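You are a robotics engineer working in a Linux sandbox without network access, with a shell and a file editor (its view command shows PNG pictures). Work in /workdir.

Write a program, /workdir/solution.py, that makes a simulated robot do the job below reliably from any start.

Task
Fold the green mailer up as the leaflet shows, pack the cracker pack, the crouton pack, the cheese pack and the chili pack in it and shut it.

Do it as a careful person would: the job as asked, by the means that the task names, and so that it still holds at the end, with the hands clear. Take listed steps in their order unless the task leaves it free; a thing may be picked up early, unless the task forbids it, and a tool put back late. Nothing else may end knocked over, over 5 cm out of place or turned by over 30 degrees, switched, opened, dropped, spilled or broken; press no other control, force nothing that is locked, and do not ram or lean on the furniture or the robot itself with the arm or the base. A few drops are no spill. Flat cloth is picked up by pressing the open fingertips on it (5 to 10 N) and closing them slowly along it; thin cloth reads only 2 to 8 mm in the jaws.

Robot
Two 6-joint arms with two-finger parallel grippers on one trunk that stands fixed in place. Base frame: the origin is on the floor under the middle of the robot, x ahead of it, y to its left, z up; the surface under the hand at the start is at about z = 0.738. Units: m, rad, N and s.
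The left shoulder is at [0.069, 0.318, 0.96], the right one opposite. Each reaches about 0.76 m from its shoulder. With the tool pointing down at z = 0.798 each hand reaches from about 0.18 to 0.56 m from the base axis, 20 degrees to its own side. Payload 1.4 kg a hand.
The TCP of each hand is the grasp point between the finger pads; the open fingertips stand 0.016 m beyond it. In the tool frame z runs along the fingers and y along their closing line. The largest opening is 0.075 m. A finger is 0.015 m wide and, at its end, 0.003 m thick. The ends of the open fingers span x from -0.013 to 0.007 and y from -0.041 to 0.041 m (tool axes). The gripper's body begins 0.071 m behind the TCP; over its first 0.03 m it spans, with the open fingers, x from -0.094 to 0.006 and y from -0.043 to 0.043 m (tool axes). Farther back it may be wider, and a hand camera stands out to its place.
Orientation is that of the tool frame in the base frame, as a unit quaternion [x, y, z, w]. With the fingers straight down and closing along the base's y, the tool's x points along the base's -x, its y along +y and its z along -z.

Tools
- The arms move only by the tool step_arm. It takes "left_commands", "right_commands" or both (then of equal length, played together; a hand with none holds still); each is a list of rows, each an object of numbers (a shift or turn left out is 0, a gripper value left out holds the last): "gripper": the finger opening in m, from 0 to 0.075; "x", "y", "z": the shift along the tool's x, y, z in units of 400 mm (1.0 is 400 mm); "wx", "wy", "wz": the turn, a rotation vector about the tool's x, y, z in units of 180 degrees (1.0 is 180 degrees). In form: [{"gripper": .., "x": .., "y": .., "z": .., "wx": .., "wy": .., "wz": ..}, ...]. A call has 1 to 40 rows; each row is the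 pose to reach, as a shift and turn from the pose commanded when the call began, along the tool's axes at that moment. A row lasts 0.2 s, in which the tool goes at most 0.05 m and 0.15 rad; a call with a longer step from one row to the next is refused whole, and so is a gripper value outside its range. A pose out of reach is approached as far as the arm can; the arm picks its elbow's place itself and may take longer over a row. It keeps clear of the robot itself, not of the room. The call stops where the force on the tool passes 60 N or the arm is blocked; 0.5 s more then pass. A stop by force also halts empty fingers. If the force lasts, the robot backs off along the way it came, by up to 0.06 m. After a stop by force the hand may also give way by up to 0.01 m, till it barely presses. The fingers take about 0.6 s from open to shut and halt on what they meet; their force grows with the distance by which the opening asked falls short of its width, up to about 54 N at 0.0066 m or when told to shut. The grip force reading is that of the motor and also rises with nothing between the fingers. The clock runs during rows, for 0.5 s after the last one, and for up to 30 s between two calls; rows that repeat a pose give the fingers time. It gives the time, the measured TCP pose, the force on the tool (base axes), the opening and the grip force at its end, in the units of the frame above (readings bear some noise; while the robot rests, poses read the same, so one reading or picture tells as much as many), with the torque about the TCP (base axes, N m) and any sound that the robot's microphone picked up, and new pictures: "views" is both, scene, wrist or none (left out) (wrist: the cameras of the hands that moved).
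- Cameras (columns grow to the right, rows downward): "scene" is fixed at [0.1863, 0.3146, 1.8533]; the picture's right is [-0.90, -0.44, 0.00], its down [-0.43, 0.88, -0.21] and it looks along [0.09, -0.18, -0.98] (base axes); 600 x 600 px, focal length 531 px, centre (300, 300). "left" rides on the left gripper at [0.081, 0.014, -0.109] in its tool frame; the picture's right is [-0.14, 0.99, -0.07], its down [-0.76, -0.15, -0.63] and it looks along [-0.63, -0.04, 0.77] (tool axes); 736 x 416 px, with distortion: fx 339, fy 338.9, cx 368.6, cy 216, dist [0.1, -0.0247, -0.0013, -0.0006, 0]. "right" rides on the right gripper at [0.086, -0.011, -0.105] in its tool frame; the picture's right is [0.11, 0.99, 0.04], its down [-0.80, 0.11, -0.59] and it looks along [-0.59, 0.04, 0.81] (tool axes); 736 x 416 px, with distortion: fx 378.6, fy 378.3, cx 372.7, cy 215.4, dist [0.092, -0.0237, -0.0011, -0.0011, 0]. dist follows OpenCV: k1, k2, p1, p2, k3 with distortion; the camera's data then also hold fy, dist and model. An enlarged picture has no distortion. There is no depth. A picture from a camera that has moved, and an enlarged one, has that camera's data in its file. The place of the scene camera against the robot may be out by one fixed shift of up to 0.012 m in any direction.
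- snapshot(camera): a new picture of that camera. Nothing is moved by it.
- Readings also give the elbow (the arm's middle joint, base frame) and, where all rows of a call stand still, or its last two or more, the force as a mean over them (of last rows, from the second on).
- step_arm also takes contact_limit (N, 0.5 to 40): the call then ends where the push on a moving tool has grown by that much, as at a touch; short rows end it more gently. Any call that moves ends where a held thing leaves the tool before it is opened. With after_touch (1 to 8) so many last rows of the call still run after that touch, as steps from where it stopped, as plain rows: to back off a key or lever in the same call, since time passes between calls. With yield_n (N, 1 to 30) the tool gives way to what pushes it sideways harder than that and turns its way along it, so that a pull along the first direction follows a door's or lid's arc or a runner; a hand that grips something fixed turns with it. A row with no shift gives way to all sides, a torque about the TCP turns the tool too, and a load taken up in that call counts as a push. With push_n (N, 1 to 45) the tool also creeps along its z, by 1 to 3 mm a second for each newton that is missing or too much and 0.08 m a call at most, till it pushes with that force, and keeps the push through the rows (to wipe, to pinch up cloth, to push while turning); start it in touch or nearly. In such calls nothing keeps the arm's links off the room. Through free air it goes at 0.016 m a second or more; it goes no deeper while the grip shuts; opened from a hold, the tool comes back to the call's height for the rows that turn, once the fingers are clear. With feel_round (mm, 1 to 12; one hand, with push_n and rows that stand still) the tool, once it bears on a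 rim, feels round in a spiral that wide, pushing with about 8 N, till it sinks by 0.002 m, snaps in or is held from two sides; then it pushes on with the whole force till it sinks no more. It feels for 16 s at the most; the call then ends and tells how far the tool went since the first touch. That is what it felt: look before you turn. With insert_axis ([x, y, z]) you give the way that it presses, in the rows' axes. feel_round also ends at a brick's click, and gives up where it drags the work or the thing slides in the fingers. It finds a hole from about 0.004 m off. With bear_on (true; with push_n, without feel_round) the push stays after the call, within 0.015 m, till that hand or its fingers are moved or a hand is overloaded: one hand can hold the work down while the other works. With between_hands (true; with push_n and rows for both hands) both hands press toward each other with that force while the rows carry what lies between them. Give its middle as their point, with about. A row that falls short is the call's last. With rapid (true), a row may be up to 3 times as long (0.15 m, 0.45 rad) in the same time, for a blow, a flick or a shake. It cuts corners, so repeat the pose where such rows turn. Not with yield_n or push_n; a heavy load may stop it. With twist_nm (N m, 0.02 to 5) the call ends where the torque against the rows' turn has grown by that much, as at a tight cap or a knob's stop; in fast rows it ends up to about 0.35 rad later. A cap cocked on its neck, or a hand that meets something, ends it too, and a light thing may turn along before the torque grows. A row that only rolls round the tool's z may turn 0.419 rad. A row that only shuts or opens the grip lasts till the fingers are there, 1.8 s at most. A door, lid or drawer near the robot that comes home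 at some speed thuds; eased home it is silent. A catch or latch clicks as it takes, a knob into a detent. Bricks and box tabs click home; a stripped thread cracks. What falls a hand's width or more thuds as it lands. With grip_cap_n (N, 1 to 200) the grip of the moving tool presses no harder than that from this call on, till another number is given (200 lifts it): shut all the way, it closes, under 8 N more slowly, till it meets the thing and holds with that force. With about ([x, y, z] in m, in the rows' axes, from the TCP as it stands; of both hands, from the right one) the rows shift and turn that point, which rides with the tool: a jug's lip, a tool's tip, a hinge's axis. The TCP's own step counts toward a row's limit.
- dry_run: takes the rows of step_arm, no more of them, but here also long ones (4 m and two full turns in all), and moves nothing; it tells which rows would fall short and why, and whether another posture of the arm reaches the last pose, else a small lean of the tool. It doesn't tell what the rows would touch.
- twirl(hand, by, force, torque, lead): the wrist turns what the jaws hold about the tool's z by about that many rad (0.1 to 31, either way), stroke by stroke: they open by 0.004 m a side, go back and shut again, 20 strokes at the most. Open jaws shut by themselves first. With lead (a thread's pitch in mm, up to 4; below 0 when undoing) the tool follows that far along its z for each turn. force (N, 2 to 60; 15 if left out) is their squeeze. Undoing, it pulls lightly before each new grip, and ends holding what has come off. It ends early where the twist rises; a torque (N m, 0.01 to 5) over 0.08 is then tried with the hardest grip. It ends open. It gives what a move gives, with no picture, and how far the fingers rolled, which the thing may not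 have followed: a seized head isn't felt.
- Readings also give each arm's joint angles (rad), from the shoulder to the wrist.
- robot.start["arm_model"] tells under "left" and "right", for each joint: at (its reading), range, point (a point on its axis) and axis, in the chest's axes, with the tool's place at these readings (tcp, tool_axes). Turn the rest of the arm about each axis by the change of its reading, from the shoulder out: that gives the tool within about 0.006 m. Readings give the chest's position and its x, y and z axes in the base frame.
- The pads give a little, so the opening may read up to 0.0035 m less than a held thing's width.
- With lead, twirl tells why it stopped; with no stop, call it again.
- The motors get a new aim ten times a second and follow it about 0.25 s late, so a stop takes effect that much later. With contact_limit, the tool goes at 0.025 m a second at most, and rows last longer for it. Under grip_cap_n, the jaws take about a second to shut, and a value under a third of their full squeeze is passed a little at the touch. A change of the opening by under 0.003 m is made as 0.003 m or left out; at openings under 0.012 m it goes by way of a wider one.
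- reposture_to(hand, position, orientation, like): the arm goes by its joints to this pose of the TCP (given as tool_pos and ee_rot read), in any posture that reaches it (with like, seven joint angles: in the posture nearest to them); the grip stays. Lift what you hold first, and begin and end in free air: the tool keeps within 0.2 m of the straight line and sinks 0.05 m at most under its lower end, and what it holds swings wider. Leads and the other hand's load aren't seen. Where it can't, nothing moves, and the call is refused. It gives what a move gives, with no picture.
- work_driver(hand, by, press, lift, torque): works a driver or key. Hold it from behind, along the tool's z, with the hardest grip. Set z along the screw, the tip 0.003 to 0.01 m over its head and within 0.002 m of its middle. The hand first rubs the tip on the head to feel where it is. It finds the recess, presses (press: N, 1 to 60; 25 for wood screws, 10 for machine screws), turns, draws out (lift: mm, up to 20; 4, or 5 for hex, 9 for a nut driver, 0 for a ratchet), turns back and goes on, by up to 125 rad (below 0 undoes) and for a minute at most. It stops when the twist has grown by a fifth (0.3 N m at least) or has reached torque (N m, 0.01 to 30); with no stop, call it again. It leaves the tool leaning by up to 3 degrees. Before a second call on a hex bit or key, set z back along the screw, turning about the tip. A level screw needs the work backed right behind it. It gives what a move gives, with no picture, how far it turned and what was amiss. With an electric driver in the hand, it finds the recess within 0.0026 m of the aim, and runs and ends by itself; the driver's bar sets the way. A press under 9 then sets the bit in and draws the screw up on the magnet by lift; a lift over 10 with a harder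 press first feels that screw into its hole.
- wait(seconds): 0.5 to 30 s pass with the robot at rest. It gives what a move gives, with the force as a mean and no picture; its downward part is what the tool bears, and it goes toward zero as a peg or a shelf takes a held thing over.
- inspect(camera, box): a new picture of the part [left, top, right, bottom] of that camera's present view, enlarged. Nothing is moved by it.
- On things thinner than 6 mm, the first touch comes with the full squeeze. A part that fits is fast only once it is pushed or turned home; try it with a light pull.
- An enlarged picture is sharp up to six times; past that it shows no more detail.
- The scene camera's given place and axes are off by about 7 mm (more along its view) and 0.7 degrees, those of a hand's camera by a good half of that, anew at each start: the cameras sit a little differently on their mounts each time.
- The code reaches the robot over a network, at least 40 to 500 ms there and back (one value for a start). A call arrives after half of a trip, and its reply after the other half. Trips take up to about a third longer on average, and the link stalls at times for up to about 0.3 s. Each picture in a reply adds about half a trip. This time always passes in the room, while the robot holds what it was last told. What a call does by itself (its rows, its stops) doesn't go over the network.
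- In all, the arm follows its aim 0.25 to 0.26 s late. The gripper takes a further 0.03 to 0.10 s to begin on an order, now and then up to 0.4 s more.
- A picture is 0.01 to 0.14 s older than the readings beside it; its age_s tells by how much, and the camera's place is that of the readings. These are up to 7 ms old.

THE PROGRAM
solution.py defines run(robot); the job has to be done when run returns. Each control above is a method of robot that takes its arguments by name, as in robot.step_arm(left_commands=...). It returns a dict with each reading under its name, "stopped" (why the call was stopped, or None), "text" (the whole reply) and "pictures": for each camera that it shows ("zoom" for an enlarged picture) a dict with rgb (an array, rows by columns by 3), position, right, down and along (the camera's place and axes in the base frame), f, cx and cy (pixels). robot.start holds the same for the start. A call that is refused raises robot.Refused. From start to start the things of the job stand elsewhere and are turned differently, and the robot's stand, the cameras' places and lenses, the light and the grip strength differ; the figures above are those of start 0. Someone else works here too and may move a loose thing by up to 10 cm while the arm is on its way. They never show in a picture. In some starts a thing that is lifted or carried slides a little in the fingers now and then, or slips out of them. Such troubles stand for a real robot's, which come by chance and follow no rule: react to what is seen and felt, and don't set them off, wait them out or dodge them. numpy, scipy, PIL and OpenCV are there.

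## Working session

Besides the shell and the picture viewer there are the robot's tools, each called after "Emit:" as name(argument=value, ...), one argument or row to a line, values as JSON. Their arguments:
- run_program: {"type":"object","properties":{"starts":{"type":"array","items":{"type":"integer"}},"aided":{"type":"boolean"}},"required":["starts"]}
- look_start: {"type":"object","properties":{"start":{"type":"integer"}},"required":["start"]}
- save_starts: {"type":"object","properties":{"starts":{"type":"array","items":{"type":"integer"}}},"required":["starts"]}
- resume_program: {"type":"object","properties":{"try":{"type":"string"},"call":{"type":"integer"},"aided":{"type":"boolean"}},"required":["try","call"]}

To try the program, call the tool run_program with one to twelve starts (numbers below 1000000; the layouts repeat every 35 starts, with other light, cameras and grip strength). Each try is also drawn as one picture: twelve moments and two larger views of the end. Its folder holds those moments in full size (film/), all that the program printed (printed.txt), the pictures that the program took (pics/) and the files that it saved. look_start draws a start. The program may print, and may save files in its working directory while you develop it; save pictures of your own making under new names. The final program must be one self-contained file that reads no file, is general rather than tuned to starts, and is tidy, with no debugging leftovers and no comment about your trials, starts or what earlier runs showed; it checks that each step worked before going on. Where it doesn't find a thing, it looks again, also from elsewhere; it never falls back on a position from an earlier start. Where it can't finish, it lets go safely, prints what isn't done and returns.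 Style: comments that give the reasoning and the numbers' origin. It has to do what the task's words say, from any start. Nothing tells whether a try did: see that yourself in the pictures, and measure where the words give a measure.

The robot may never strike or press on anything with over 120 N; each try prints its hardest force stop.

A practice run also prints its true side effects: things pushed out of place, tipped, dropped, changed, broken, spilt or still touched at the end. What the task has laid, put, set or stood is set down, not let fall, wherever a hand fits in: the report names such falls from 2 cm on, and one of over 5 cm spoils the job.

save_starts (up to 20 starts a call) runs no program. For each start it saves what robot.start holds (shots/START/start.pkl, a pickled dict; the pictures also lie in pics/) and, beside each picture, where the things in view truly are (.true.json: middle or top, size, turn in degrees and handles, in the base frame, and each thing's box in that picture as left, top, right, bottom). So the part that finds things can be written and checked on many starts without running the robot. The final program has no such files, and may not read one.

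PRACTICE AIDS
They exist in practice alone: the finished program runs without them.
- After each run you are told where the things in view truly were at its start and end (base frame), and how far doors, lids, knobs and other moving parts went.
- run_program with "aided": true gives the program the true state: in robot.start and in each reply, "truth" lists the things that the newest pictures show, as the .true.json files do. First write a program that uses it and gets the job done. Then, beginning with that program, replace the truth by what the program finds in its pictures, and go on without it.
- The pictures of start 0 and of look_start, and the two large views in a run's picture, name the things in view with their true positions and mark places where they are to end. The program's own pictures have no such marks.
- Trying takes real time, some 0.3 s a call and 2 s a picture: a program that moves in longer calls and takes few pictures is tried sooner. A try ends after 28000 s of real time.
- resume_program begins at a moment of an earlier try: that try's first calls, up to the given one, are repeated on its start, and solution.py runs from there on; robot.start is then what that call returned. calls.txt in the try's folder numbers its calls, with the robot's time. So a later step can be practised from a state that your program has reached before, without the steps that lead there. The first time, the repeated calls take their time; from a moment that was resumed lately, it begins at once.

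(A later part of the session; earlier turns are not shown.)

```bash
cd /workdir && cat src/c_setup.py
```

```text
# ---------------------------------------------------------------- getting ready

CAMERA = np.array([83.0, 0.0, -123.0])           # of a hand: tool axes, from the tip
SIGHT = 30.0       # the angle from the fingers' line at which it sees best between them
NOMINAL_TABLE = 738.0
PACK_GRIP = 4.0    # thin cartons of a few grams: ample to hold them, too little to crush them
# The ways to hold a pack, the best first: how far the hand leans to its camera's side, and
# whether it grips the ends. Leaning farther, the camera or the fingers' slope meets the table.
ANY_HOLD = tuple(product((20, 10, 30, 0, 38, -15, 45, -28), (False, True)))


def distance(one, other):
    return np.hypot(one["x"] - other["x"], one["y"] - other["y"])


def plan_pushes(blank, goal, table):
    """A few pushes on its edges that bring the flat blank to the goal: (point, way, poses).

    A fingertip slides on the board as easily as the board on the table, so it can't be dragged.
    Pushed slowly, its middle (60 mm toward the lid) goes along the force, and it turns by the
    force's lever over the square of its radius of gyration (150 mm). Places are complex here."""
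    def pose_of(thing):
        return complex(*thing.at(0, 60, 0)[:2]), np.exp(1j * np.radians(thing["yaw"]))

    def miss(place, spin):
        return np.hypot(abs(place - end), 170 * np.angle(spin / end_spin))

    edges = [(233.8, 180), (233.8 + 50j, 180), (205 + 59.5j, -90), (205 - 59.5j, 90),
             (159.5 + 95j, 180), (159.5 - 95j, 180), (30 - 126.4j, 90), (85 - 126.4j, 90),
             (146 + 205j, 180), (87.7 + 278j, 180), (45 + 309.6j, -90)]
    edges += [(-np.conj(point), 180 - normal) for point, normal in edges]
    points, ways = np.array([(point - 60j, np.exp(1j * np.radians(normal + slant)))
                             for point, normal in edges for slant in (-14, 0, 14)]).T[..., None]
    curl = (np.conj(points) * ways).imag / 150 ** 2 + 1e-9
    spins = np.exp(1j * curl * np.r_[0:40:8, 40:161:15] / abs(ways + 1j * curl * points))
    shifts = ways * (spins - 1) / (1j * curl)
    hull = cv2.convexHull(np.float32(CORNERS[:, :2]))[:, 0] @ (1, 1j) - 60j
    ahead = np.exp(-1j * np.radians(table.yaw))
    (end, end_spin), start = pose_of(goal), pose_of(blank)
    # It may come within 5 mm of the leaflet, or stay as near as it is.
    limit = max(table.leaflet - 5, ((start[0] + start[1] * hull) * ahead).real.max() + 1)
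    beam, best = [(*start, [])], (miss(*start), [])
    for depth in range(1, 7):
        place, spin = np.array([state[:2] for state in beam]).T[..., None, None]
        place, spin = place + spin * shifts, spin * spins
        finger = place + spin * (points - 12 * ways)
        depth_of = (finger * ahead).real
        allowed = ((finger.real > 205) & (depth_of < table.leaflet - 60)
                   & ((place * ahead).real > table.edge + 70)
                   & (((place[..., None] + spin[..., None] * hull) * ahead).real.max(-1) < limit))
        # All through a push, one arm reaches the finger's place, either on the table or off it.
        allowed = np.any([np.logical_and.accumulate(
            allowed & ground & (abs(abs(finger - shoulder) - 392) < 182), -1)
            for shoulder in (60 + 300j, 60 - 300j)
            for ground in (depth_of > table.edge + 15, depth_of < table.edge - 35)], 0)
        misses = np.where(allowed, miss(place, spin), np.inf)
        misses[..., 0] = np.inf
        order = np.argsort(misses, None)[:np.isfinite(misses).sum()]
        if not len(order):
            break
        kinds = (np.round(place / 20) + 1000 * np.round(np.angle(spin) / 0.1)).flat[order]
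        kept = order[np.sort(np.unique(kinds, return_index=True)[1])[:150]]
        beam = [(place[b, k, n], spin[b, k, n], beam[b][2] + [(k, place[b, k, :n + 1], spin[b, k, :n + 1])])
                for b, k, n in zip(*np.unravel_index(kept, misses.shape))]
        # One more push has to gain 7 mm, and a miss of 8 mm is as good as none.
        best = min(best, (max(miss(*beam[0][:2]), 8) + 7 * depth, beam[0][2]), key=lambda plan: plan[0])
    return [(np.array([points[k, 0].real, points[k, 0].imag + 60, 0]),
             np.array([ways[k, 0].real, ways[k, 0].imag, 0]),
             [blank.but(dict(x=p.real, y=p.imag, yaw=np.angle(s, deg=True)))
              for p, s in zip(places - 60j * turns, turns)]) for k, places, turns in best[1]]


class Bench:
    """The robot at its table: looking, calibrating, and moving the blank and the packs about."""

    def __init__(self, robot):
        self.rig = Rig(robot)
        self.arms = self.rig.arms
        self.mailer = Mailer(x=400, z=NOMINAL_TABLE, yaw=-90)    # only where to look at first
        self.table, self.batches, self.packs = None, [], []
        self.load = None               # the hand that holds a pack, and the aim it took it up at

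    def outlook(self, side, target=None):
        """The hand's place out of the way, from which its camera looks at the target."""
        target = self.mailer.at(0, 0, 30) if target is None else target
        camera = np.array([190.0, -265.0 * side, self.mailer["z"] + 310])
        ray = target - camera
        lean = np.clip(np.degrees(np.arctan2(np.hypot(*ray[:2]), -ray[2])) - SIGHT, 8, 60)
        axes = rz(np.clip(heading(ray), -80, 80)) @ ry(-lean) @ downward(180)
        return Aim(camera - axes @ CAMERA, axes, grip=75, swing=True, pace=40)

    def withdraw(self, target=None, sides=(LEFT, RIGHT)):
        self.rig.move({side: [self.outlook(side, target)] * 2 for side in sides})
        for side in sides:
            self.rig.anchor(side)

    def lookout(self, side, bearing):
        """A high place from which the hand's camera sweeps the table at a bearing outward."""
        axes = rz(-side * bearing) @ downward(180)
        return Aim(self.arms[side].shoulder - 215 * axes[:, 0] + 20 * UP, axes, grip=75, swing=True, pace=40)

    def locate_blank(self):
        """Finds the flat blank anew, with whichever camera shows it."""
        for side, bearing in ((0, 0), (LEFT, -35), (RIGHT, -35), (LEFT, 15), (RIGHT, 15)):
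            if side:
                self.rig.move({side: [self.lookout(side, bearing)], -side: [self.lookout(-side, 15)]})
            view = self.rig.view(side) if side else self.rig.overview()
            blank = find_blank(view, self.mailer["z"])
            if blank:
                self.mailer = blank.fitted([view], STANCE)
                return
        raise Trouble("the flat mailer is nowhere to be seen")

    def sighting_places(self, side, count):
        """Places from which the hand's camera sees the blank, in postures far apart."""
        arm, dice, aims = self.arms[side], np.random.default_rng(len(self.batches)), []
        bearing = heading(self.mailer.at(0, 0, 0) - arm.shoulder)
        for lean, tilt, roll, x, y, reach in dice.uniform((-10, -45, -95, -50, 0, 250),
                                                          (40, 45, 95, 50, 90, 420), (600, 6)):
            axes = rz(bearing) @ ry(-lean) @ rx(tilt) @ downward(180 + roll)
            ray = axes @ (-sin(SIGHT), 0, cos(SIGHT))
            camera = self.mailer.at(x, y, 0) - reach * ray
            aim = Aim(camera - axes @ CAMERA, axes, grip=75, swing=True, pace=40)
            wrist = aim.tip - axes @ WRIST_TO_TIP
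            # Well over the table, and clear of the leaflet, the robot's chest and the other arm.
            if (ray[2] < -0.62 and aim.tip[2] > self.mailer["z"] + 90 and arm.margin(aim) > 0.1
                    and all(200 < p[0] < 580 and side * p[1] < 190 for p in (aim.tip, camera, wrist))):
                aims.append(aim)
        postures = np.array([arm.command(aim) for aim in aims]) * (2, 2, 1.5, 1.5, 1.5, 0.7)
        chosen = [0]
        while len(chosen) < count:
            chosen.append(np.linalg.norm(postures[:, None] - postures[chosen], axis=-1).min(1).argmax())
        return [aims[i] for i in sorted(chosen, key=lambda i: postures[i, 5])]

    def calibrate(self, count):
        """Learns both arms' errors from pictures of the flat blank, which it also locates."""
        for _ in range(3):
            views = []
            for side in (LEFT, RIGHT):
                self.rig.go(-side, self.lookout(-side, 45))
                for aim in self.sighting_places(side, count) + [self.outlook(side)]:
                    self.rig.go(side, aim, aim)
                    views.append(self.rig.view(side))
            self.rig.go(RIGHT, self.lookout(RIGHT, 15))
            # The fits are made twice: the second starts so near that it can't go astray.
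            for _ in range(2):
                sightings = [(view, sight_blank(view, self.mailer)) for view in views]
                batch = [(view, *seen) for view, seen in sightings if seen]
                if batch:
                    self.mailer = calibrate(list(self.arms.values()), self.batches + [batch])
            batch = [(view, place, axes) for view, place, axes in batch
                     if np.linalg.norm(self.mailer.local(view.position + view.axes @ place)) < 4]
            # They disagree if someone has moved the blank meanwhile.
            if len(batch) >= 0.8 * len(views):
                self.batches.append(batch)
                return views
            self.locate_blank()
        raise Trouble("the hands' cameras don't agree on where the mailer lies")

    def survey(self):
        """Calibrates the arms and maps the table."""
        self.rig.move({side: [self.lookout(side, 15)] for side in self.arms})
        for side in self.arms:
            self.rig.anchor(side)
        self.locate_blank()
        self.table = Table(self.calibrate(7) + self.sweep(), self.mailer)
        self.packs = self.table.packs
        self.take_stock()

    def sweep(self):
        """Views of the whole table."""
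        views = []
        for bearings in ((55, -45), (15, -10), (-25, 25)):
            self.rig.move({side: [self.lookout(side, bearing)] * 2
                           for side, bearing in zip((LEFT, RIGHT), bearings)})
            views += [self.rig.view(side) for side in self.arms]
        return views + [self.rig.overview()]

    # ------------------------------------------------------------ laying the blank out

    def workplace(self):
        """Where the blank is best folded: between the arms, its lid away from them."""
        table, options = self.table, []
        for x in range(300, 500, 5):
            for y in range(-60, 61, 10):
                for yaw in range(-125, -54, 5):
                    blank = self.mailer.but(dict(x=x, y=y, yaw=yaw))
                    ahead = blank.at(0, 0, 0) @ table.ahead + CORNERS @ (table.ahead @ blank.axes)
                    # The floor lies on the table, and so does the fingertip before each edge
                    # that it lifts. The front edge may instead stand clear out over the table's.
                    lacks = [12 - (table.leaflet - ahead.max()), (225 - blank.at(0, -126, 0)[0]) / 2]
                    lacks += [15 - (blank.at(side * a, b, 0) @ table.ahead - table.edge)
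                              for side in (LEFT, RIGHT) for a, b in ((100, -64), (255, -10))]
                    front = blank.at(0, -126, 0) @ table.ahead - table.edge
                    lacks.append(min(30 - front, front + 20))
                    options.append((20 * np.maximum(lacks, 0).sum() + abs(x - 380) + 1.5 * abs(y)
                                    + 4 * abs(yaw + 90), len(options), blank))
        return min(options)[2]

    def nudge_blank(self, point, way, poses):
        """Pushes the blank's edge at this point with a fingertip, so that it takes the poses."""
        def path(side, bearing, lean):
            aims = []
            for pose, back in [(poses[0], 16)] + [(pose, 3) for pose in poses]:
                tip = pose.at(*(point - back * way))
                tip -= 12 * UP * (tip @ self.table.ahead < self.table.edge - 15)   # an overhang droops
                out = heading(tip - self.arms[side].shoulder)
                axes = rz(out) @ ry(-lean) @ rz(-out) @ pose.axes @ downward(heading(way) + bearing)
                aims.append(Aim(tip, axes, pose.axes @ way * 1.2 * bool(aims) - 2 * UP, pace=9))
            return min(self.arms[side].margin(*aims), 0.2) - lean / 300, side, aims

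        # Any side of the fingers may lead but their sloping one, which would ride up.
        _, side, aims = max((path(side, bearing, lean) for side in self.arms for lean in (0, 10, 20)
                             for bearing in (90, -90, 45, -45, 0)), key=lambda option: option[0])
        self.rig.go(-side, self.lookout(-side, 15))
        self.come_down(side, aims[0], *aims)
        self.lift_off(side, 70 * UP)

    def come_down(self, side, *aims, height=90):
        """Brings the hand over the first aim, where the fingers take their opening, and on."""
        self.rig.go(side, aims[0].shifted(height * UP, force=0 * UP, swing=True, pace=40))
        self.rig.go(side, *[aims[0].shifted(10 * UP, force=0 * UP, pace=25)] * 2)
        self.rig.settle(side)
        return self.rig.go(side, *aims)

    def lift_off(self, side, by):
        """Takes the force off where the hand stands, so that it flicks nothing, and leaves."""
        arm = self.arms[side]
        eased = Aim(*arm.place(), grip=arm.aim.grip, pace=10)
        self.rig.go(side, eased, eased.shifted(by * 0.2), eased.shifted(by, pace=30))

    def find_again(self):
        """Updates the flat blank's pose."""
        self.withdraw(self.mailer.at(0, 40, 0))
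        views = [self.rig.view(side) for side in self.arms]
        guesses = [self.mailer] + [find_blank(view, self.mailer["z"]) for view in views]
        self.mailer = min((guess.fitted(views, STANCE) for guess in guesses if guess),
                          key=lambda blank: blank.mismatch(views))

    def lay_out(self):
        """Clears the workplace of packs and slides the blank there."""
        goal = self.workplace()
        for _ in range(25):
            pushes = plan_pushes(self.mailer, goal, self.table)
            if self.clear_way([pose for push in pushes for pose in push[2]] + [goal],
                              pushes[0][2] if pushes else [self.mailer]):
                self.find_again()
            elif pushes:
                self.nudge_blank(*pushes[0])
                self.find_again()
            else:
                break
        self.calibrate(5)

    # ------------------------------------------------------------ handling the packs

    def grasps(self, pack, side, holds):
        """The aims for the best of these holds that the hand can take, its tips 5 mm off the ground.

        The jaws open 75 mm, so they clear the ends of a pack of up to 67."""
        for lean, endwise in holds:
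            aims = [pack.aim((0, 0, 5), rz(end + 90 * endwise) @ ry(lean) @ downward(0), grip=75)
                    for end in (0, 180) if pack["length"] < 67 or not endwise or len(holds) == 1]
            aims = [aim for aim in aims if self.arms[side].margin(aim, aim.shifted(60 * UP)) > 0.1
                    and (aim.tip + aim.axes @ CAMERA)[0] > 200      # the chest reaches to x = 160
                    and not any(self.mailer.in_way_of(aim.shifted(up * UP)) for up in (0, 40, 80))]
            if aims:
                return aims
        return []

    def nearer_arm(self, pack):
        return LEFT if pack["y"] > 0 else RIGHT

    def reach_for(self, side, tip, **more):
        """An aim at this point with the fingers as steep as the arm's reach lets them be."""
        arm = self.arms[side]
        for lean in range(10, 66, 5):
            aim = Aim(tip, rz(heading(tip - arm.shoulder)) @ ry(-lean) @ downward(180 + side * 80), **more)
            if arm.margin(aim) > 0.05:
                break
        return aim

    def sight_pack(self, pack, side):
        """Updates the pack from the hand's present view; False if that doesn't show it."""
        others = [other for other in self.packs if other is not pack]
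        found = packs_in(self.rig.view(side), pack["z"], [other for other in others if other["stowed"]])
        found = [seen for seen in found if distance(seen, pack) < 160
                 and all(distance(seen, other) > 35 for other in others if not other["stowed"])]
        if found:
            pack.update(min(found, key=lambda seen: distance(seen, pack)))
        return bool(found)

    def stray_packs(self, known):
        """Searches the whole table for packs other than the known ones."""
        return [seen for seen in Table(self.sweep(), self.mailer).packs
                if distance(seen, self.mailer) > 85 and all(distance(seen, pack) > 45 for pack in known)]

    def approach(self, pack, side, holds):
        """Looks at the pack from over it, or else from farther off. False if it isn't seen."""
        if self.arms[-side].aim.tip[2] < pack["z"] + 150:
            self.withdraw(sides=[-side])
        grasps = self.grasps(pack, side, holds) or self.grasps(pack, side, ANY_HOLD)
        over = grasps[0] if grasps else self.reach_for(side, pack.at(0, 0, PACK_HEIGHT), grip=75)
        over = over.shifted(over.axes @ (22, 0, -85))
        while self.mailer.in_way_of(over.shifted(-15 * UP)) or over.tip[2] < pack["z"] + 60:
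            over = over.shifted(15 * UP)
        self.rig.go(side, replace(over, swing=True), over)
        if self.sight_pack(pack, side):
            return True
        self.withdraw(pack.at(0, 0, 0), [side])
        return self.sight_pack(pack, side)

    def shove(self, pack, side):
        """Slides a pack that can't be gripped where it lies toward free table in easy reach."""
        arm, options = self.arms[side], []
        for bearing in range(0, 360, 30):
            # The leaning fingers are laid over its edge, which they hook.
            way = pack.axes @ rz(bearing)[:, 0]
            rim = min(np.array([pack["length"], pack["width"]]) / 2 / np.abs(way @ pack.axes + 1e-6)[:2])
            hook = pack.at(0, 0, PACK_HEIGHT - 6) - (rim + 14) * way
            aims = [self.reach_for(side, hook + 30 * UP, swing=True, pace=20),
                    self.reach_for(side, hook, force=-1.5 * UP, pace=6),
                    self.reach_for(side, hook + 90 * way, force=way - 1.5 * UP, pace=8)]
            spots = pack.at(0, 0, 0) + np.outer((25, 50, 75), way)
            lacks = [45 - self.table.clearance([self.mailer], spots), 50 - self.table.room(spots)]
            lacks += [70 - np.linalg.norm(spots - other.at(0, 0, 0), axis=1)
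                      for other in self.packs if other is not pack]
            cost = (np.linalg.norm((spots[-1] - arm.shoulder)[:2] - (360, 0))
                    + 2 * np.maximum(lacks, 0).sum() + 1000 * max(-arm.margin(*aims), 0)
                    + 500 * sum(map(self.mailer.in_way_of, aims)))
            options.append((cost, bearing, aims))
        self.rig.go(side, *min(options)[2])
        self.lift_off(side, 70 * UP)

    def holds(self, pack, side):
        """Pads and carton give, so the jaws read up to 7 mm less than the size they span."""
        return -12 < self.arms[side].width - pack["span"] < 5

    def pick(self, pack, holds=ANY_HOLD):
        """Takes the pack up; returns the hand's side, and its aim in the pack's own frame."""
        for _ in range(16):
            side, before = self.nearer_arm(pack), copy(pack)
            arm = self.arms[side]
            if not self.approach(pack, side, holds):
                strays = self.stray_packs([other for other in self.packs if other is not pack])
                if not strays:
                    raise Trouble("a pack is no longer to be seen")
                found = min(strays, key=lambda seen: distance(seen, pack))
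                pack.update({name: found[name] for name in STANCE})
                continue
            if distance(pack, before) > 15 or abs(wrap(pack["yaw"] - before["yaw"], 180)) > 15:
                continue
            grasps = self.grasps(pack, side, holds)
            if not grasps:
                if self.grasps(pack, side, ANY_HOLD):
                    self.set_aside(pack, [self.mailer])
                else:
                    self.shove(pack, side)
                continue
            grasp = max(grasps, key=lambda aim: np.trace(aim.axes.T @ arm.aim.axes))
            hold = Aim(pack.local(grasp.tip), pack.axes.T @ grasp.axes)
            pack["span"] = np.abs(hold.axes[:2, 1]) @ (pack["length"], pack["width"])
            self.rig.go(side, grasp.shifted(30 * UP, swing=True), grasp.shifted(24 * UP))
            self.rig.settle(side)
            self.rig.go(side, replace(grasp, pace=10), grasp)
            # A finger that has come down on the pack stands 12 mm too high.
            if arm.place()[0][2] < grasp.tip[2] + 8:
                shut = replace(grasp, grip=0, pace=15)
                self.rig.go(side, shut, grip_cap_n=PACK_GRIP)
                if self.holds(pack, side):
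                    self.rig.go(side, shut.shifted(15 * UP))
                    if self.holds(pack, side):
                        self.load, arm.lost_at = (side, shut), None
                        return side, hold
                self.rig.go(side, shut, shut, grasp)
            self.rig.go(side, grasp.shifted(45 * UP))
        raise Trouble("a pack won't be picked up")

    def carry(self, pack, side, *aims):
        """Leads the held pack along. False if it slips out; it is then to be sought there."""
        arm = self.arms[side]
        self.rig.go(side, *aims)
        if not self.holds(pack, side):
            pack["x"], pack["y"], _ = arm.place()[0] if arm.lost_at is None else arm.lost_at
            self.load = None
        return self.holds(pack, side)

    def set_down(self, side, aim, opening, height=8):
        """Lowers the held pack toward this aim till it bears on something, and lets go.

        A free hand lags by up to 3 mm; 5 mm of lag are about 1 N more on the pack."""
        arm = self.arms[side]
        for up in range(height, -9, -4):
            self.rig.go(side, aim.shifted(up * UP, pace=12))
            if arm.place()[0][2] > arm.aim.tip[2] + 5:
                break
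        self.rig.go(side, arm.aim.shifted(3 * UP, grip=opening))
        self.load = None
        self.rig.go(side, arm.aim, arm.aim.shifted(32 * UP, pace=10))

    def set_aside(self, pack, route):
        """Moves the pack to free table in easy reach, well off these poses of the mailer."""
        side, hold = self.pick(pack)
        arm, grid = self.arms[side], self.table.grid
        reach = np.linalg.norm((grid - arm.shoulder)[..., :2], axis=-1)
        lacks = [(120 - self.table.clearance(route, grid)) / 2, 60 - self.table.room(grid),
                 reach - 500, 290 - reach, 320 - grid[..., 0]]
        lacks += [110 - np.linalg.norm(grid - other.at(0, 0, 0), axis=-1)
                  for other in self.packs if other is not pack]
        cost = 40 * np.maximum(lacks, 0).sum(0) + np.linalg.norm(grid[..., :2] - (420, -330 * side), axis=-1)
        spot = grid.reshape(-1, 3)[cost.argmin()]
        # It is carried over the other packs, and over the tray's walls if it lay near them.
        height = 85 if self.mailer["front wall"] and distance(pack, self.mailer) < 200 else 35
        yaw = heading(arm.shoulder - spot) - heading(hold.axes[:, 0])
        pack.update(x=spot[0], y=spot[1], yaw=yaw, moves=pack["moves"] + 1)
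        aim = pack.aim(hold.tip, hold.axes)
        if self.carry(pack, side, self.load[1].shifted(height * UP),
                      aim.shifted(height * UP, swing=True, pace=25), aim.shifted(20 * UP)):
            self.set_down(side, aim, 75)
        self.rig.go(side, aim.shifted(90 * UP, grip=75))

    def take_stock(self):
        """Looks at each pack from near, which tells its size and that it is one."""
        for _ in range(3):
            for pack in [pack for pack in self.packs if not pack["sure"]]:
                side = self.nearer_arm(pack)
                pack["sure"] = self.approach(pack, side, ANY_HOLD)
                self.withdraw(sides=[side])
            self.packs = [pack for pack in self.packs if pack["sure"]]
            if len(self.packs) == 4:
                return
            self.packs += self.stray_packs(self.packs)
        raise Trouble("there aren't four packs to be seen")

    def clear_way(self, route, next_poses):
        """Sets the packs that lie near the blank's next poses aside, off all its route.

        Tells whether there were any."""
        near = [pack for pack in self.packs
                if pack["moves"] < 3 and self.table.clearance(next_poses, pack.at(0, 0, 0)) < 75]
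        for pack in sorted(near, key=lambda pack: pack["x"]):
            self.set_aside(pack, route)
        return bool(near)
```

```bash
cd /workdir && cat dev/hook.py dev/full.py dev/sec.sh dev/sum.sh dev/build.py dev/ed.py; ls runs 2>/dev/null | tail -3; ls
```

```text
# ---------------- dev hooks
import pickle, base64, zlib, builtins, time, traceback, sys
np.set_printoptions(precision=1,suppress=True,linewidth=200)
_log=open('log.txt','w')
def log(*a): builtins.print(*a,file=_log,flush=True)
DRY=False
ABBR=lambda n:''.join(w[0] for w in n.split())
class Proxy:
    def __init__(s,r,n=0):
        s.r=r;s.start=r.start;s.Refused=r.Refused;s.n=n;s.T={};s.fresh=[];s.take(r.start)
    def take(s,r):
        s.last=r if 'left_tool_pos' in r else s.last
        t=r.get('truth')
        if t:
            if isinstance(t,dict): t=t.get('things',t)
            for x in t: s.T[x['name']]=x
            s.fresh=[x['name'] for x in t]
    def __getattr__(s,name):
        def f(**k):
            s.n+=1
            try: r=getattr(s.r,name)(**k)
            except s.Refused as e: log('   > REFUSED',s.n,name,str(e)[:150]); raise
            s.take(r)
            if name in('step_arm','reposture_to'):
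                for l in r['text'].split('\n'):
                    if l.strip() and not l.startswith(('t:','left_','right_','chest','left joints','right joints','stops so')): log('   >',s.n,l[:130])
            return r
        return f
def truth(job,tag=''):
    T=PX.T;m=job.mailer
    o='%s #%d t=%.0f est(%.1f %.1f %.1f) '%(tag,PX.n,PX.last['t'],m['x'],m['y'],m['yaw'])
    if 'green mailer' in PX.fresh: t=T['green mailer'];o+='d(%.1f %.1f %.1f %.1f) tilt%g '%(t['centre'][0]*1000-m['x'],t['centre'][1]*1000-m['y'],t['foot_top_z'][0]*1000-m['z'],wrap(t['yaw']-m['yaw']),t['tilt'])
    for n in list(PANELS)[1:]:
        k='green mailer '+n;t=T[k]['now'] if k in PX.fresh else None
        if abs(m[n])>1 or abs(t or 0)>1: o+='%s=%s/%.0f '%(ABBR(n),'?' if t is None else '%.0f'%t,m[n])
    log(o)
def hand(job,side,tag=''):
    a=job.arms[side];p,R=a.place();m=job.mailer
    log('  ',tag,a.name[0],'tip',m.local(p),'off',(p-a.aim.tip)@m.axes,'F',np.array(PX.last[a.name+'_ft_force'])@m.axes,'w %.1f'%a.width)
def zoom(job,P=(0,0,40),size=380):
    if not hasattr(job,'_cam'): job._cam=job.rig.overview()
    v=job._cam;p=job.mailer.at(*P);u=v.pixels(p);h=min(size*v.lens[0,0]/((p-v.position)@v.axes[:,2])/2,299);u=np.clip(u,h,600-h)
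    PX.inspect(camera='scene',box=[int(u[0]-h),int(u[1]-h),int(u[0]+h),int(u[1]+h)])
def plain(o):
    if isinstance(o,Thing): return ('T',type(o).__name__,dict(o))
    if isinstance(o,View): return ('O','View',dict(lens=o.lens,position=o.position,axes=o.axes))
    if isinstance(o,(Aim,Arm,Table)): return ('O',type(o).__name__,{k:plain(v) for k,v in vars(o).items() if k!='grid'})
    if isinstance(o,list): return [plain(x) for x in o]
    if isinstance(o,dict): return {k:plain(v) for k,v in o.items()}
    return o
def unplain(o):
    if isinstance(o,tuple) and len(o)==3 and isinstance(o[0],str):
        c=globals()[o[1]]
        if o[0]=='T': return c(o[2])
        x=c.__new__(c);vars(x).update(unplain(o[2]));return x
    if isinstance(o,list): return [unplain(x) for x in o]
    if isinstance(o,dict): return {k:unplain(v) for k,v in o.items()}
    return o
def check(job,name):
    job.rig.wait(.5)
    pickle.dump((PX.n,plain({k:v for k,v in vars(job).items() if k not in('rig','batches')})),open('ck_%s.pkl'%name,'wb'));truth(job,'CK '+name)
def begin(robot,cls):
    global PX
    n,d=pickle.loads(zlib.decompress(base64.b64decode(STATE))) if STATE else (0,None)
    PX=Proxy(robot,n);job=cls(PX)
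    if d:
        vars(job).update(unplain(d));job.rig.arms=job.arms;[vars(a).setdefault('trim',np.zeros(6)) for a in job.arms.values()];job.table.grid=table_grid(job.mailer['z'])
    return job
_move=Rig.move
def _m(self,paths,**o):
    for s,p in paths.items():
        g=[self.arms[s].margin(a) for a in p]
        if min(g)<0: log('   > LIMIT',PX.n+1,SIDE_NAME[s],np.argmin(g),np.degrees(self.arms[s].command(p[int(np.argmin(g))])),sys._getframe(2).f_code.co_name)
    return _move(self,paths,**o)
Rig.move=_m
def overlay(thing,views,name):
    ims=[]
    for v in views:
        d=thing.draw(v);x=v.rgb[...,::-1].copy();x[(d==1)&(v.mask<.5)&(v.known>0)]=(0,0,255);x[(d==0)&(v.mask>.5)&(v.known>0)]=(255,0,0);ims.append(x)
    H=max(i.shape[0] for i in ims);cv2.imwrite('ov_%03d_%s.jpg'%(PX.n,name),np.hstack([np.pad(i,((0,H-i.shape[0]),(0,0),(0,0))) for i in ims]))
def tablemap(job,goal):
    t=job.table;x=np.dstack([t.top*120]*3).astype(np.uint8)
    x[panel_at(job.mailer.local(t.grid))>=0]=(0,160,0);x[panel_at(goal.local(t.grid))>=0]+=np.uint8((100,0,0))
    a=t.grid@t.ahead;x[(abs(a-t.edge)<3)|(abs(a-t.leaflet)<3)]=(0,255,255)
    for p in job.packs: l=abs(p.local(t.grid));x[(l[...,0]<p['length']/2)&(l[...,1]<p['width']/2)]=(0,0,255)
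    cv2.imwrite('map.png',x.transpose(1,0,2)[::-1,::-1])
    log('table yaw',t.yaw,'edge %.0f leaflet %.0f'%(t.edge,t.leaflet),'goal',goal['x'],goal['y'],goal['yaw'],'packs',[np.array([p[k] for k in('x','y','yaw','length','width')]).round() for p in job.packs])
def run(robot):
    job=begin(robot,Job if 'Job' in globals() else Folder);t=time.time()
    try: main(job)
    except Trouble as e: log('TROUBLE',e)
    except Exception: log(traceback.format_exc()[-700:])
    log('real',round(time.time()-t),'cpu',round(time.process_time()))
def trace(job,zooms=(),size=330,P=(0,0,30)):
    """log truth after every move; zoom after moves made by the named functions"""
    mv=Rig.move
    def m(self,paths,**o):
        f=sys._getframe(1);f=f.f_back if f.f_code.co_name in('go','braced') else f
        if f.f_code.co_name=='come_down' and f.f_lineno-f.f_code.co_firstlineno>4: f=f.f_back
        r=mv(self,paths,**o);name=f.f_code.co_name
        if name not in('withdraw','calibrate','come_down','settle','lift_off'):
            s=list(paths)[0];a=job.arms[s];p=a.place()[0];M=job.mailer;T=PX.T
            o='  #%d %s:%d %s tip%s off%s w%.0f '%(PX.n,name,f.f_lineno-f.f_code.co_firstlineno,a.name[0],M.local(p).round().astype(int),((p-a.aim.tip)@M.axes).round().astype(int),a.width)
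            o+='F%s '%push(job,s)
            if 'green mailer' in PX.fresh: t=T['green mailer'];d=M.local(np.array(t['centre'])*1000);o+='d(%.0f %.0f %.0f)%s '%(d[0],d[1],wrap(t['yaw']-M['yaw']),' TILT%d'%t['tilt'] if t['tilt'] else '')
            o+=' '.join('%s=%.0f'%(ABBR(n[13:]),T[n]['now']) for n in sorted(PX.fresh) if abs(T[n].get('now',0))>1)
            log(o.replace('[ ','[').replace('[ ','[').replace('   ',' ').replace('  ',' '))
            if name in zooms: zoom(job,P,size)
        return r
    Rig.move=m
    lk=Folder.measure
    def look(self,*a,**k):
        t=time.process_time();m0=dict(self.mailer);v=lk(self,*a,**k)
        open('lk_%03d.pkz'%PX.n,'wb').write(zlib.compress(pickle.dumps(dict(prior=m0,post=dict(self.mailer),k=k,also=a[1:],T={n:PX.T[n] for n in PX.T},fresh=PX.fresh,views=[dict(lens=x.lens,position=x.position,axes=x.axes,mask=np.float16(x.mask),known=np.uint8(x.known),free=np.uint8(x.free),rgb=cv2.imencode('.jpg',x.rgb,[1,97])[1]) for x in v]))))
        truth(self,'LOOK %.1fs'%(time.process_time()-t));overlay(self.mailer,v,'look');return v
    Folder.measure=look
def push(job,s):
    a=job.arms[s];w=1/np.array([170,500,300,40,45,40.]);return (np.linalg.lstsq(a.chain(a.read,a.aim.at)[2]*w[:,None],w*JOINT_SPRING*(a.command(a.aim)-a.trim-a.read),rcond=None)[0]@job.mailer.axes).round(1)
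def peek(job,side,P,size):
    if DRY: return
    v=job.rig.view(side);p=job.mailer.at(*P);u=v.pixels(p);h=size*v.lens[0,0]/((p-v.position)@v.axes[:,2])/2;u=np.clip(u,h,np.array(v.mask.shape[::-1])-h)
    return job.rig.view(side,[int(u[0]-h),int(u[1]-h),int(u[0]+h),int(u[1]+h)])
def ang(job,*names,z=True):
    if DRY: return
    if z and any('green mailer '+n not in PX.fresh for n in names): zoom(job)
    log('   A',PX.n,*['%s=%.1f%s'%(ABBR(n),PX.T['green mailer '+n]['now'],'' if 'green mailer '+n in PX.fresh else '?') for n in names if 'green mailer '+n in PX.T])
def packs(job,tag=''):
    if DRY: return
    log('   P',PX.n,tag,*['%s%s %.0f t%.0f%s'%(n[:3],job.mailer.local(np.array(t['centre'])*1000).round().astype(int),wrap(t['yaw']-job.mailer['yaw'],180),t.get('tilt',0),'' if n in PX.fresh else '?') for n,t in sorted(PX.T.items()) if n.endswith('pack')])
def main(job):
    if not DRY: trace(job,globals().get('ZOOMS',()))
    S=[('survey',job.survey),('laid',job.lay_out),('fw',job.front_wall)]
    S+=[(n+'LR'[s>0],partial(f,s)) for n,f in(('fe',job.front_ear),('be',job.back_ear),('ls',job.lift_side)) for s in(LEFT,RIGHT)]
    S+=[('lw',job.left_wall),('tray',job.right_wall),('packed',job.pack_up),('shut',job.shut)]
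    first=[n for n,_ in S].index(CK)+1 if CK else 0
    for n,f in S[first:]:
        t=time.time();f();check(job,n);log('REAL',n,round(time.time()-t))
        if n=='survey': tablemap(job,job.workplace())
        if n=='packed': packs(job)
        if n==globals().get('LAST'): break
SEQ={'lid':[46,66,90,90],'tuck flap':[30,90,90]}
#!/bin/bash
# sec.sh run_start from to : part of a log
sed -n "/CK $2 /,/CK $3 /p" runs/${1/_/_start}/log.txt | sed 's/out of reach, approached as far as the arm can//; s/the commanded pose is now the measured one//' | (if [ -n "$T" ]; then sed -E 's/ (bw|fw|[lr](be|fe|iw|ow|wt))=[-0-9?\/]*//g'; else cat; fi) | (if [ -n "$K" ]; then sed -E "s/ ($K)=[-0-9?\/]*//g"; else cat; fi) | grep -vE "${V:-^REAL}" | cut -c1-${W:-150}
#!/bin/bash
# sum.sh run : one short block per start
for d in $(ls -d runs/$1_start* | sort -V); do echo "== ${d#runs/}: $(grep -oE '^CK [a-zA-Z]+ #[0-9]+' $d/log.txt | sed 's/CK //; s/ #/:/' | tr '\n' ' ') | $(grep -E '^(TROUBLE|real|[A-Za-z]*Error)' $d/log.txt | tr '\n' ' ' | cut -c1-170)"; grep -E '^   > ' $d/log.txt | grep -v 'heard: click' | sed -E 's/ hand ?: row.? [0-9, -]+ \(row [0-9]+: the arm would//; s/stopped in row [0-9]+ //; s/^   >//; s/; short by.*//; s/\[.*\]//' | cut -c1-70 | head -${N:-6} | tr '\n' ';'; echo; done
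import sys,glob,base64,zlib,pickle
# build.py final | build.py exp [run checkpoint]
src=''.join(open(f).read() for f in sorted(glob.glob('src/*.py')))
if sys.argv[1]!='final':
    st=None
    if len(sys.argv)>2:
        r=glob.glob('runs/'+sys.argv[2]+'*')[0];b=open(r+'/ck_%s.pkl'%sys.argv[3],'rb').read();st=base64.b64encode(zlib.compress(b)).decode();print(r,'call',pickle.loads(b)[0])
    import os
    src+='STATE=%r\nCK=%r\n%s\n'%(st,sys.argv[3] if st else None,os.environ.get('X',''))+open('dev/hook.py').read()+open('dev/%s.py'%sys.argv[1]).read()
open('solution.py','w').write(src.rstrip()+'\n');compile(src,'solution.py','exec')
def sub(f,a,b,new):
    f=F[f];s=open(f).read();assert s.count(a)==1,(a,s.count(a));i=s.index(a);j=s.index(b,i) if b else len(s);open(f,'w').write(s[:i]+new+s[j:])
def rep(f,a,b):
    f=F[f];s=open(f).read();assert s.count(a)==1,(a,s.count(a));open(f,'w').write(s.replace(a,b))
import glob
F={x[4]:x for x in glob.glob('src/*.py')};F['h']='dev/hook.py'
062_start3
062_start5
062_start8
dev
pics
runs
shots
solution.py
src
start0
tmp
```

```bash
cd /workdir && for s in 3 19 8; do echo == $s; K='fw|bw|[lr](be|fe)' W=160 bash dev/sec.sh 062_$s beR lsR; done
```

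```text
== 3
CK beR #313 t=603 est(437.2 -0.0 -92.0) d(7.8 -3.0 -1.9 -1.0) tilt0 
 #319 hold_down:6 r tip[4 -1 -3] off[4 -1 -6] w0 F[-0.6 0.4 -22.9] d(3 8 -1)
LOOK 0.1s #321 t=614 est(439.5 -2.1 -91.8) d(5.5 -0.9 -1.9 -1.2) tilt0 
 #325 prise:18 l tip[-205 -1 3] off[-1 -1 0] w75 F[-0. 0.1 -0.9] d(1 5 -1)
 #326 prise:19 l tip[-125 -2 92] off[-1 -2 -6] w75 F[-0.3 -0.1 2.3] d(1 5 -1)
LOOK 0.2s #329 t=633 est(439.3 -3.6 -92.4) d(5.7 0.6 -1.9 -0.6) tilt0 
 #333 lift_side:12 l tip[-173 0 26] off[2 0 2] w0 F[0.5 0.2 -0.4] d(-1 6 -1)
 #334 lift_side:13 l tip[-94 -3 55] off[10 -3 2] w0 F[-0. -0.2 -1. ] d(-1 6 -1)
 #336 lift_side:15 l tip[-232 0 34] off[2 0 1] w0 F[-0.6 -0.8 -0.1] d(-1 6 -1)
LOOK 0.3s #339 t=657 est(439.5 -0.7 -92.9) d(5.5 -2.3 -1.9 -0.1) tilt0 low=0/-11 lwt=-0/25 
CK lsL #342 t=666 est(439.5 -0.7 -92.9) d(5.5 -2.3 -1.9 -0.1) tilt0 low=0/-11 lwt=-0/25 
 #346 hold_down:6 l tip[-3 -3 -4] off[-3 -3 -7] w0 F[0.2 1.3 -22.6] d(2 6 -0)
LOOK 0.1s #348 t=675 est(439.9 -0.8 -92.7) d(5.1 -2.2 -1.9 -0.3) tilt0 low=0/-11 lwt=-0/25 
 #352 prise:18 r tip[205 -1 3] off[1 -1 0] w75 F[0. 0. -1.1] d(2 5 -0)
 #353 prise:19 r tip[123 -2 95] off[-1 -2 -4] w75 F[0.4 0.2 1.6] d(2 5 -0)
LOOK 0.2s #356 t=694 est(438.7 1.2 -92.3) d(6.3 -4.2 -1.9 -0.7) tilt0 low=0/-11 lwt=-0/25 
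 #360 lift_side:12 r tip[172 1 28] off[-2 1 3] w0 F[-0.5 -0. -0.6] d(4 6 -1)
 #361 lift_side:13 r tip[94 -2 56] off[-10 -2 3] w0 F[0.5 -0.3 -0.8] d(4 6 -1)
 #363 lift_side:15 r tip[231 1 34] off[-3 1 0] w0 F[0.9 -0.2 -0.3] d(4 6 -1)
LOOK 0.4s #366 t=718 est(439.0 -0.5 -91.7) d(6.0 -2.5 -1.9 -1.3) tilt0 low=0/-11 lwt=-0/25 row=0/-10 rwt=-0/25 
CK lsR #369 t=727 est(439.0 -0.5 -91.7) d(6.0 -3.5 -1.9 -1.3) tilt0 low=0/-11 lwt=-0/25 row=0/-10 rwt=-0/25 
== 19
CK beR #280 t=601 est(393.8 -0.7 -92.1) d(-11.8 -9.3 1.4 -0.9) tilt0 
 #283 hold_down:6 r tip[6 -2 -1] off[6 -2 -4] w0 F[0.6 -1. -22.9] d(10 -11 -1)
LOOK 0.2s #285 t=610 est(393.8 -8.1 -91.5) d(-11.8 -1.9 1.4 -1.5) tilt0 
 #289 prise:18 l tip[-204 0 5] off[0 0 2] w74 F[0.2 0. -3.7] d(2 -12 -1)
 #290 prise:19 l tip[-126 0 93] off[-3 0 -6] w74 F[0.5 0. 1.2] d(2 -12 -1) lwt=29
LOOK 0.2s #293 t=631 est(392.8 -13.0 -90.4) d(-10.8 3.0 1.4 -2.6) tilt0 low=0/12 lwt=29/0 
 #297 lift_side:12 l tip[-183 2 23] off[-9 2 -2] w0 F[5.9 0.4 -3. ] d(-3 -11 -3) liw=5 low=5 lwt=53
 #298 lift_side:13 l tip[-98 -1 54] off[6 -1 1] w0 F[0.7 -0.1 -0.1] d(-3 -11 -3) liw=1 lwt=69
 #300 lift_side:15 l tip[-231 1 36] off[4 1 3] w0 F[-1.1 0.1 -0.4] d(-3 -11 -3) liw=-3 lwt=30
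LOOK 0.3s #303 t=657 est(393.2 -16.5 -89.5) d(-11.2 6.5 1.4 -3.5) tilt0 low=0/10 lwt=50/25 
CK lsL #306 t=667 est(393.2 -16.5 -89.5) d(-11.2 6.5 1.4 -3.5) tilt0 low=0/10 lwt=50/25 liw=-1/0 
 #310 hold_down:6 l tip[-5 -2 0] off[-5 -2 -3] w0 F[0.6 -0.4 -23.8] d(-7 -11 -4) lwt=50
LOOK 0.2s #312 t=678 est(393.6 -3.6 -92.0) d(-11.6 -6.4 1.4 -1.0) tilt0 low=0/10 lwt=50/25 
 #315 prise:18 r tip[206 -2 3] off[2 -2 0] w75 F[-0.2 -0. -1.9] d(7 -11 -1)
 #316 prise:19 r tip[127 -1 96] off[3 -1 -3] w75 F[-0.5 -0. 1.2] d(7 -11 -1) riw=-1 rwt=25
LOOK 0.2s #319 t=697 est(392.8 -1.5 -92.1) d(-10.8 -8.5 1.4 -0.9) tilt0 low=0/10 lwt=50/25 row=0/9 rwt=25/0 
 #323 lift_side:12 r tip[180 1 25] off[5 1 1] w0 F[-4. 0. -2.] d(9 -11 -1) riw=5 row=10 rwt=44
 #324 lift_side:13 r tip[102 0 56] off[-2 0 2] w0 F[-2.1 -0.5 -0.6] d(9 -11 -1) riw=7 row=39 rwt=122
 #326 lift_side:15 r tip[231 0 34] off[-3 0 0] w0 F[1.8 -0.5 1.2] d(9 -11 -1) riw=2 row=12 rwt=72
LOOK 0.3s #329 t=723 est(389.6 -0.6 -92.6) d(-7.6 -9.4 1.4 -0.4) tilt0 low=0/10 lwt=?/25 row=12/30 rwt=72/25 riw=2/0 
CK lsR #332 t=732 est(389.6 -0.6 -92.6) d(-7.6 -9.4 1.4 -0.4) tilt0 low=0/10 lwt=50/25 liw=-1/0 row=12/30 rwt=72/25 riw=2/0 
== 8
CK beR #320 t=614 est(401.9 10.9 -100.5) d(-3.9 -0.9 -2.0 0.5) tilt0 
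 #324 hold_down:6 r tip[6 -4 -3] off[6 -4 -6] w0 F[-0.3 0.5 -23.5] d(2 -4 1)
LOOK 0.1s #326 t=623 est(402.0 7.5 -99.7) d(-4.0 2.5 -2.0 -0.3) tilt0 
 #330 prise:18 l tip[-204 0 3] off[0 0 0] w75 F[0.1 0. -2.7] d(-2 -4 -0)
 #331 prise:19 l tip[-123 -2 93] off[1 -2 -6] w75 F[-0.5 0.2 1.9] d(-2 -4 -0) liw=-2 lwt=12
LOOK 0.1s #334 t=640 est(401.5 7.1 -100.0) d(-3.5 2.9 -2.0 -0.0) tilt0 low=0/3 lwt=12/0 
 #338 lift_side:12 l tip[-175 1 23] off[0 1 -2] w0 F[0.7 0.2 0.1] d(2 -2 -0) liw=9 low=11 lwt=33
 #339 lift_side:13 l tip[-101 -2 51] off[4 -2 -2] w0 F[1.6 -0.3 0.2] d(2 -2 -0) liw=1 low=91 lwt=15
 #341 lift_side:15 l tip[-232 1 33] off[3 1 0] w0 F[-1.1 -0.2 0.7] d(2 -2 -0) liw=1 low=49 lwt=15
LOOK 0.4s #344 t=663 est(403.4 2.2 -100.7) d(-4.4 3.8 -2.0 0.7) tilt0 low=49/44 lwt=15/25 
CK lsL #347 t=672 est(403.4 2.2 -100.7) d(-5.4 3.8 -2.0 0.7) tilt0 low=49/44 lwt=15/25 liw=1/0 
 #353 hold_down:6 l tip[-2 -1 0] off[-2 -1 -3] w0 F[0.1 -0.1 -22.3] d(-3 -6 1) liw=1 low=49 lwt=15
LOOK 0.1s #355 t=682 est(403.5 5.8 -101.1) d(-5.5 0.2 -2.0 1.1) tilt0 low=49/44 lwt=15/25 liw=1/0 
 #361 prise:18 r tip[205 1 2] off[1 1 -1] w75 F[-0. -0.2 -1.2] d(1 -5 1) low=49
 #362 prise:19 r tip[123 -1 95] off[0 -1 -4] w75 F[0.4 0.1 2.1] d(1 -5 1) low=49 riw=-2 rwt=8
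LOOK 0.2s #365 t=703 est(401.4 6.7 -100.8) d(-3.4 -0.7 -2.0 0.8) tilt0 low=49/44 lwt=15/25 liw=1/0 row=0/2 
 #369 lift_side:12 r tip[205 2 4] off[30 2 -20] w0 F[-12.9 0. -1.1] d(-24 -4 2) low=47 riw=-1 rwt=9
 #370 lift_side:13 r tip[103 -3 57] off[-1 -3 3] w0 F[-3.4 -0. -2.2] d(-40 -6 2) low=47 riw=1 row=55 rwt=15
 #372 lift_side:15 r tip[234 0 32] off[-1 0 -2] w0 F[0.6 -0.2 0.5] d(-40 -6 2) low=47 riw=1 row=27 rwt=12
LOOK 0.3s #375 t=727 est(407.0 46.9 -99.1) d(-4.0 0.1 -2.0 0.1) tilt0 low=47/44 lwt=15/25 row=27/21 rwt=12/25 
CK lsR #378 t=734 est(407.0 46.9 -99.1) d(-4.0 -0.9 -2.0 0.1) tilt0 low=47/44 lwt=15/25 liw=1/0 row=27/21 rwt=12/25 riw=1/0 
```

```bash
cd /workdir && for s in 1 10; do echo == $s; grep '^table' runs/062_start$s/log.txt | cut -c1-100; V='^REAL|LIMIT' W=130 bash dev/sec.sh 062_$s laid fw | head -32; done
```

```text
== 1
table yaw 13 edge 229 leaflet 712 goal 390 10 -90 packs [array([274., 488.,  56.,  65.,  46.]), arra
CK laid #160 t=310 est(393.2 9.4 -90.1) d(2.8 -15.4 -3.3 -2.9) tilt0 
 #163 hold_down:6 r tip[13 0 1] off[3 0 -2] w0 F[0.1 -0.8 -23.1] d(14 3 -3) 
LOOK 0.1s #165 t=322 est(392.4 7.7 -90.2) d(3.6 -12.7 -3.3 -2.8) tilt0 
 #169 prise:18 l tip[-38 -99 5] off[-3 -2 2] w75 F[0.7 0.7 -3.5] d(13 4 -3) 
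 #171 prise:19 l tip[-37 -66 48] off[-2 1 -3] w75 F[-0.1 -0.9 1.7] d(11 -2 -3) 
LOOK 0.3s #174 t=343 est(386.2 10.3 -90.3) d(3.8 -13.3 -3.3 -2.7) tilt0 
 #178 prise:18 l tip[-38 -98 5] off[-3 -2 2] w75 F[0.5 0.5 -2.6] d(13 4 -3) 
 #180 prise:19 l tip[-37 -66 49] off[-2 1 -2] w75 F[-0. -0.8 1.6] d(12 2 -4) 
LOOK 0.2s #183 t=364 est(383.5 11.4 -90.9) d(4.5 -13.4 -3.3 -3.1) tilt0 
 #187 prise:18 l tip[-37 -99 5] off[-2 -2 1] w75 F[0.6 0.7 -3.3] d(13 5 -3) 
 #189 prise:19 l tip[-36 -67 47] off[-1 1 -4] w75 F[-0.2 -0.7 1.7] d(13 2 -3) 
LOOK 0.2s #192 t=386 est(381.1 12.0 -91.3) d(3.9 -14.0 -3.3 -2.7) tilt0 
 #196 prise:18 l tip[-38 -100 4] off[-3 -3 1] w75 F[0.8 1. -4.1] d(14 4 -3) 
 #198 prise:19 l tip[-37 -69 47] off[-2 -1 -4] w75 F[-0.2 -0.6 2.5] d(13 4 -4) 
LOOK 0.2s #201 t=407 est(381.1 12.1 -92.0) d(3.9 -13.1 -3.3 -3.0) tilt0 
 #204 prise:18 l tip[-37 -98 5] off[-2 -2 2] w75 F[0.7 0.8 -3.8] d(13 4 -3) 
 #206 prise:19 l tip[-36 -66 50] off[-1 1 -1] w75 F[-0.1 -0.6 1. ] d(13 4 -3) fw=4
LOOK 0.3s #209 t=427 est(381.6 12.5 -92.6) d(3.4 -13.5 -3.3 -2.4) tilt0 fw=4/3 
 #214 prise:18 l tip[-36 -98 5] off[-1 -2 1] w75 F[0.7 1.1 -4.6] d(13 4 -2) fw=4
 #216 prise:19 l tip[-36 -73 44] off[-1 -6 -4] w75 F[-0.3 0.5 1.5] d(13 5 -2) fw=13
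LOOK 0.2s #219 t=449 est(381.9 12.5 -92.7) d(4.1 -13.5 -3.3 -2.3) tilt0 fw=13/12 
 #223 fold_over:19 l tip[-35 -1 32] off[0 16 -3] w30 F[-0.8 -0.4 1.6] d(14 10 -4) fw=14
 #224 fold_over:27 l tip[-36 -11 31] off[-1 7 -4] w30 F[-0.7 -0.6 1.9] d(14 10 -4) fw=14
 #225 fold_over:27 l tip[-36 -18 31] off[-1 -1 -4] w30 F[-0.2 -0. 0.6] d(14 10 -4) fw=14
 #226 fold_over:27 l tip[-36 -18 31] off[-1 -1 -4] w30 F[-0.4 -0.3 1.2] d(14 10 -4) fw=14
 #227 fold_over:28 l tip[-29 -81 76] off[1 -1 -6] w52 F[-0.9 -0.2 1.9] d(14 10 -4) fw=14
LOOK 0.3s #229 t=470 est(387.5 13.0 -94.1) d(3.5 -15.0 -3.3 -2.9) tilt0 fw=14/14 
 #234 fold_over:19 l tip[-36 1 34] off[-1 18 -1] w31 F[-0.1 -0. -0. ] d(14 9 -4) fw=14
 #235 fold_over:27 l tip[-37 -9 33] off[-2 9 -2] w31 F[0.3 0.1 -0.5] d(14 9 -4) fw=14
 #236 fold_over:27 l tip[-37 -15 32] off[-2 3 -3] w31 F[0.2 -0.2 0.3] d(14 9 -4) fw=14
 #237 fold_over:27 l tip[-36 -16 33] off[-1 1 -3] w31 F[-0. -0.4 0.5] d(14 9 -4) fw=14
 #238 fold_over:28 l tip[-31 -81 77] off[-3 0 -3] w52 F[0.3 0. -0.1] d(14 9 -4) fw=14
== 10
table yaw -3 edge 164 leaflet 661 goal 340 0 -65 packs [array([532., 327., 126.,  62.,  43.]), array
CK laid #117 t=231 est(341.2 -0.8 -67.0) d(-0.2 11.8 -1.1 2.0) tilt0 
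 #121 hold_down:6 r tip[12 0 -2] off[2 0 -5] w0 F[-0.4 1.2 -23.9] d(-11 4 2) 
LOOK 0.1s #123 t=245 est(340.6 -2.1 -67.2) d(0.4 13.1 -1.1 2.2) tilt0 
   > 124 left hand : row 4 (row 4: the arm would meet the other arm; short by 0.008 m and 0.0
   > 126 left hand : row 3 (row 3: the arm would meet the other arm; short by 0.004 m and 0.0
   > 130 left hand : row 5 (row 5: the arm would meet the other arm; short by 0.009 m and 0.0
 #131 prise:18 l tip[-71 -63 93] off[1 0 2] w75 F[0. 0.1 -0.9] d(-12 5 2) 
   > 132 stopped in row 2 (left hand): the arm was blocked (arm near the other arm); 
 #134 prise:19 l tip[-72 -63 89] off[0 0 0] w75 F[-0. -0. 0.1] d(-12 5 2) 
LOOK 0.2s #137 t=261 est(341.4 -1.6 -66.9) d(-0.4 12.6 -1.1 1.9) tilt0 fw=0/-2 
   > 138 left hand : row 5 (row 5: the arm would meet the other arm; short by 0.037 m and 0.0
 #141 prise:18 l tip[-39 -97 3] off[-4 0 0] w75 F[0.2 0.1 -1.9] d(-12 5 2) 
 #142 prise:19 l tip[-36 -66 49] off[-1 2 -2] w75 F[-0.1 -0.5 1.4] d(-29 27 -3) 
   > 144 left hand : row 1 (row 1: the arm would meet the other arm; short by 0.044 m and 0.0
LOOK 0.3s #146 t=279 est(356.7 21.0 -72.1) d(-1.7 15.0 -1.1 2.1) tilt0 fw=0/-1 
 #151 prise:18 l tip[-38 -97 3] off[-3 0 0] w75 F[0.3 0.2 -2.1] d(-15 3 2) 
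 #153 prise:19 l tip[-37 -66 47] off[-2 1 -4] w75 F[0.1 -0.5 2.3] d(-20 4 1) 
LOOK 0.3s #156 t=299 est(356.3 28.5 -72.7) d(-2.3 12.5 -1.1 1.7) tilt0 
 #159 prise:18 l tip[-37 -97 3] off[-2 -1 0] w75 F[0.1 0.2 -2.1] d(-13 2 2) 
 #161 prise:19 l tip[-36 -66 50] off[-1 2 -1] w75 F[0.2 -0.3 0.4] d(-19 2 1) 
LOOK 0.3s #164 t=318 est(355.7 35.1 -73.9) d(-2.7 11.9 -1.1 1.9) tilt0 fw=0/-1 
 #167 prise:18 l tip[-38 -98 3] off[-3 -1 0] w75 F[0.2 0.3 -2.4] d(-12 1 2) 
 #169 prise:19 l tip[-36 -66 50] off[-1 1 -1] w75 F[0.1 -0.4 1. ] d(-15 2 2) 
LOOK 0.2s #172 t=337 est(355.5 37.6 -74.4) d(-2.5 12.4 -1.1 2.4) tilt0 
 #177 prise:18 l tip[-38 -98 3] off[-3 -2 0] w75 F[0.2 0.4 -3.2] d(-13 1 2) 
 #179 prise:19 l tip[-35 -66 50] off[0 2 -1] w75 F[0.3 -0. -1.4] d(-15 1 1) 
LOOK 0.3s #182 t=358 est(355.0 40.0 -74.8) d(-2.0 12.0 -1.1 1.8) tilt0 fw=0/-2 
 #185 prise:18 l tip[-36 -98 4] off[-1 -2 0] w75 F[-0. 0.4 -2.3] d(-12 1 2) 
 #187 prise:19 l tip[-35 -67 51] off[0 0 0] w75 F[0. 0.1 -0.8] d(-14 2 2) 
LOOK 0.3s #190 t=377 est(355.6 41.6 -74.9) d(-2.6 12.4 -1.1 1.9) tilt0 
 #194 prise:18 l tip[-38 -99 3] off[-3 -3 0] w75 F[0.1 0.4 -2.7] d(-13 1 2) 
 #196 prise:19 l tip[-36 -66 47] off[-1 1 -4] w75 F[-0. -0.5 1.7] d(-16 2 1) 
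```

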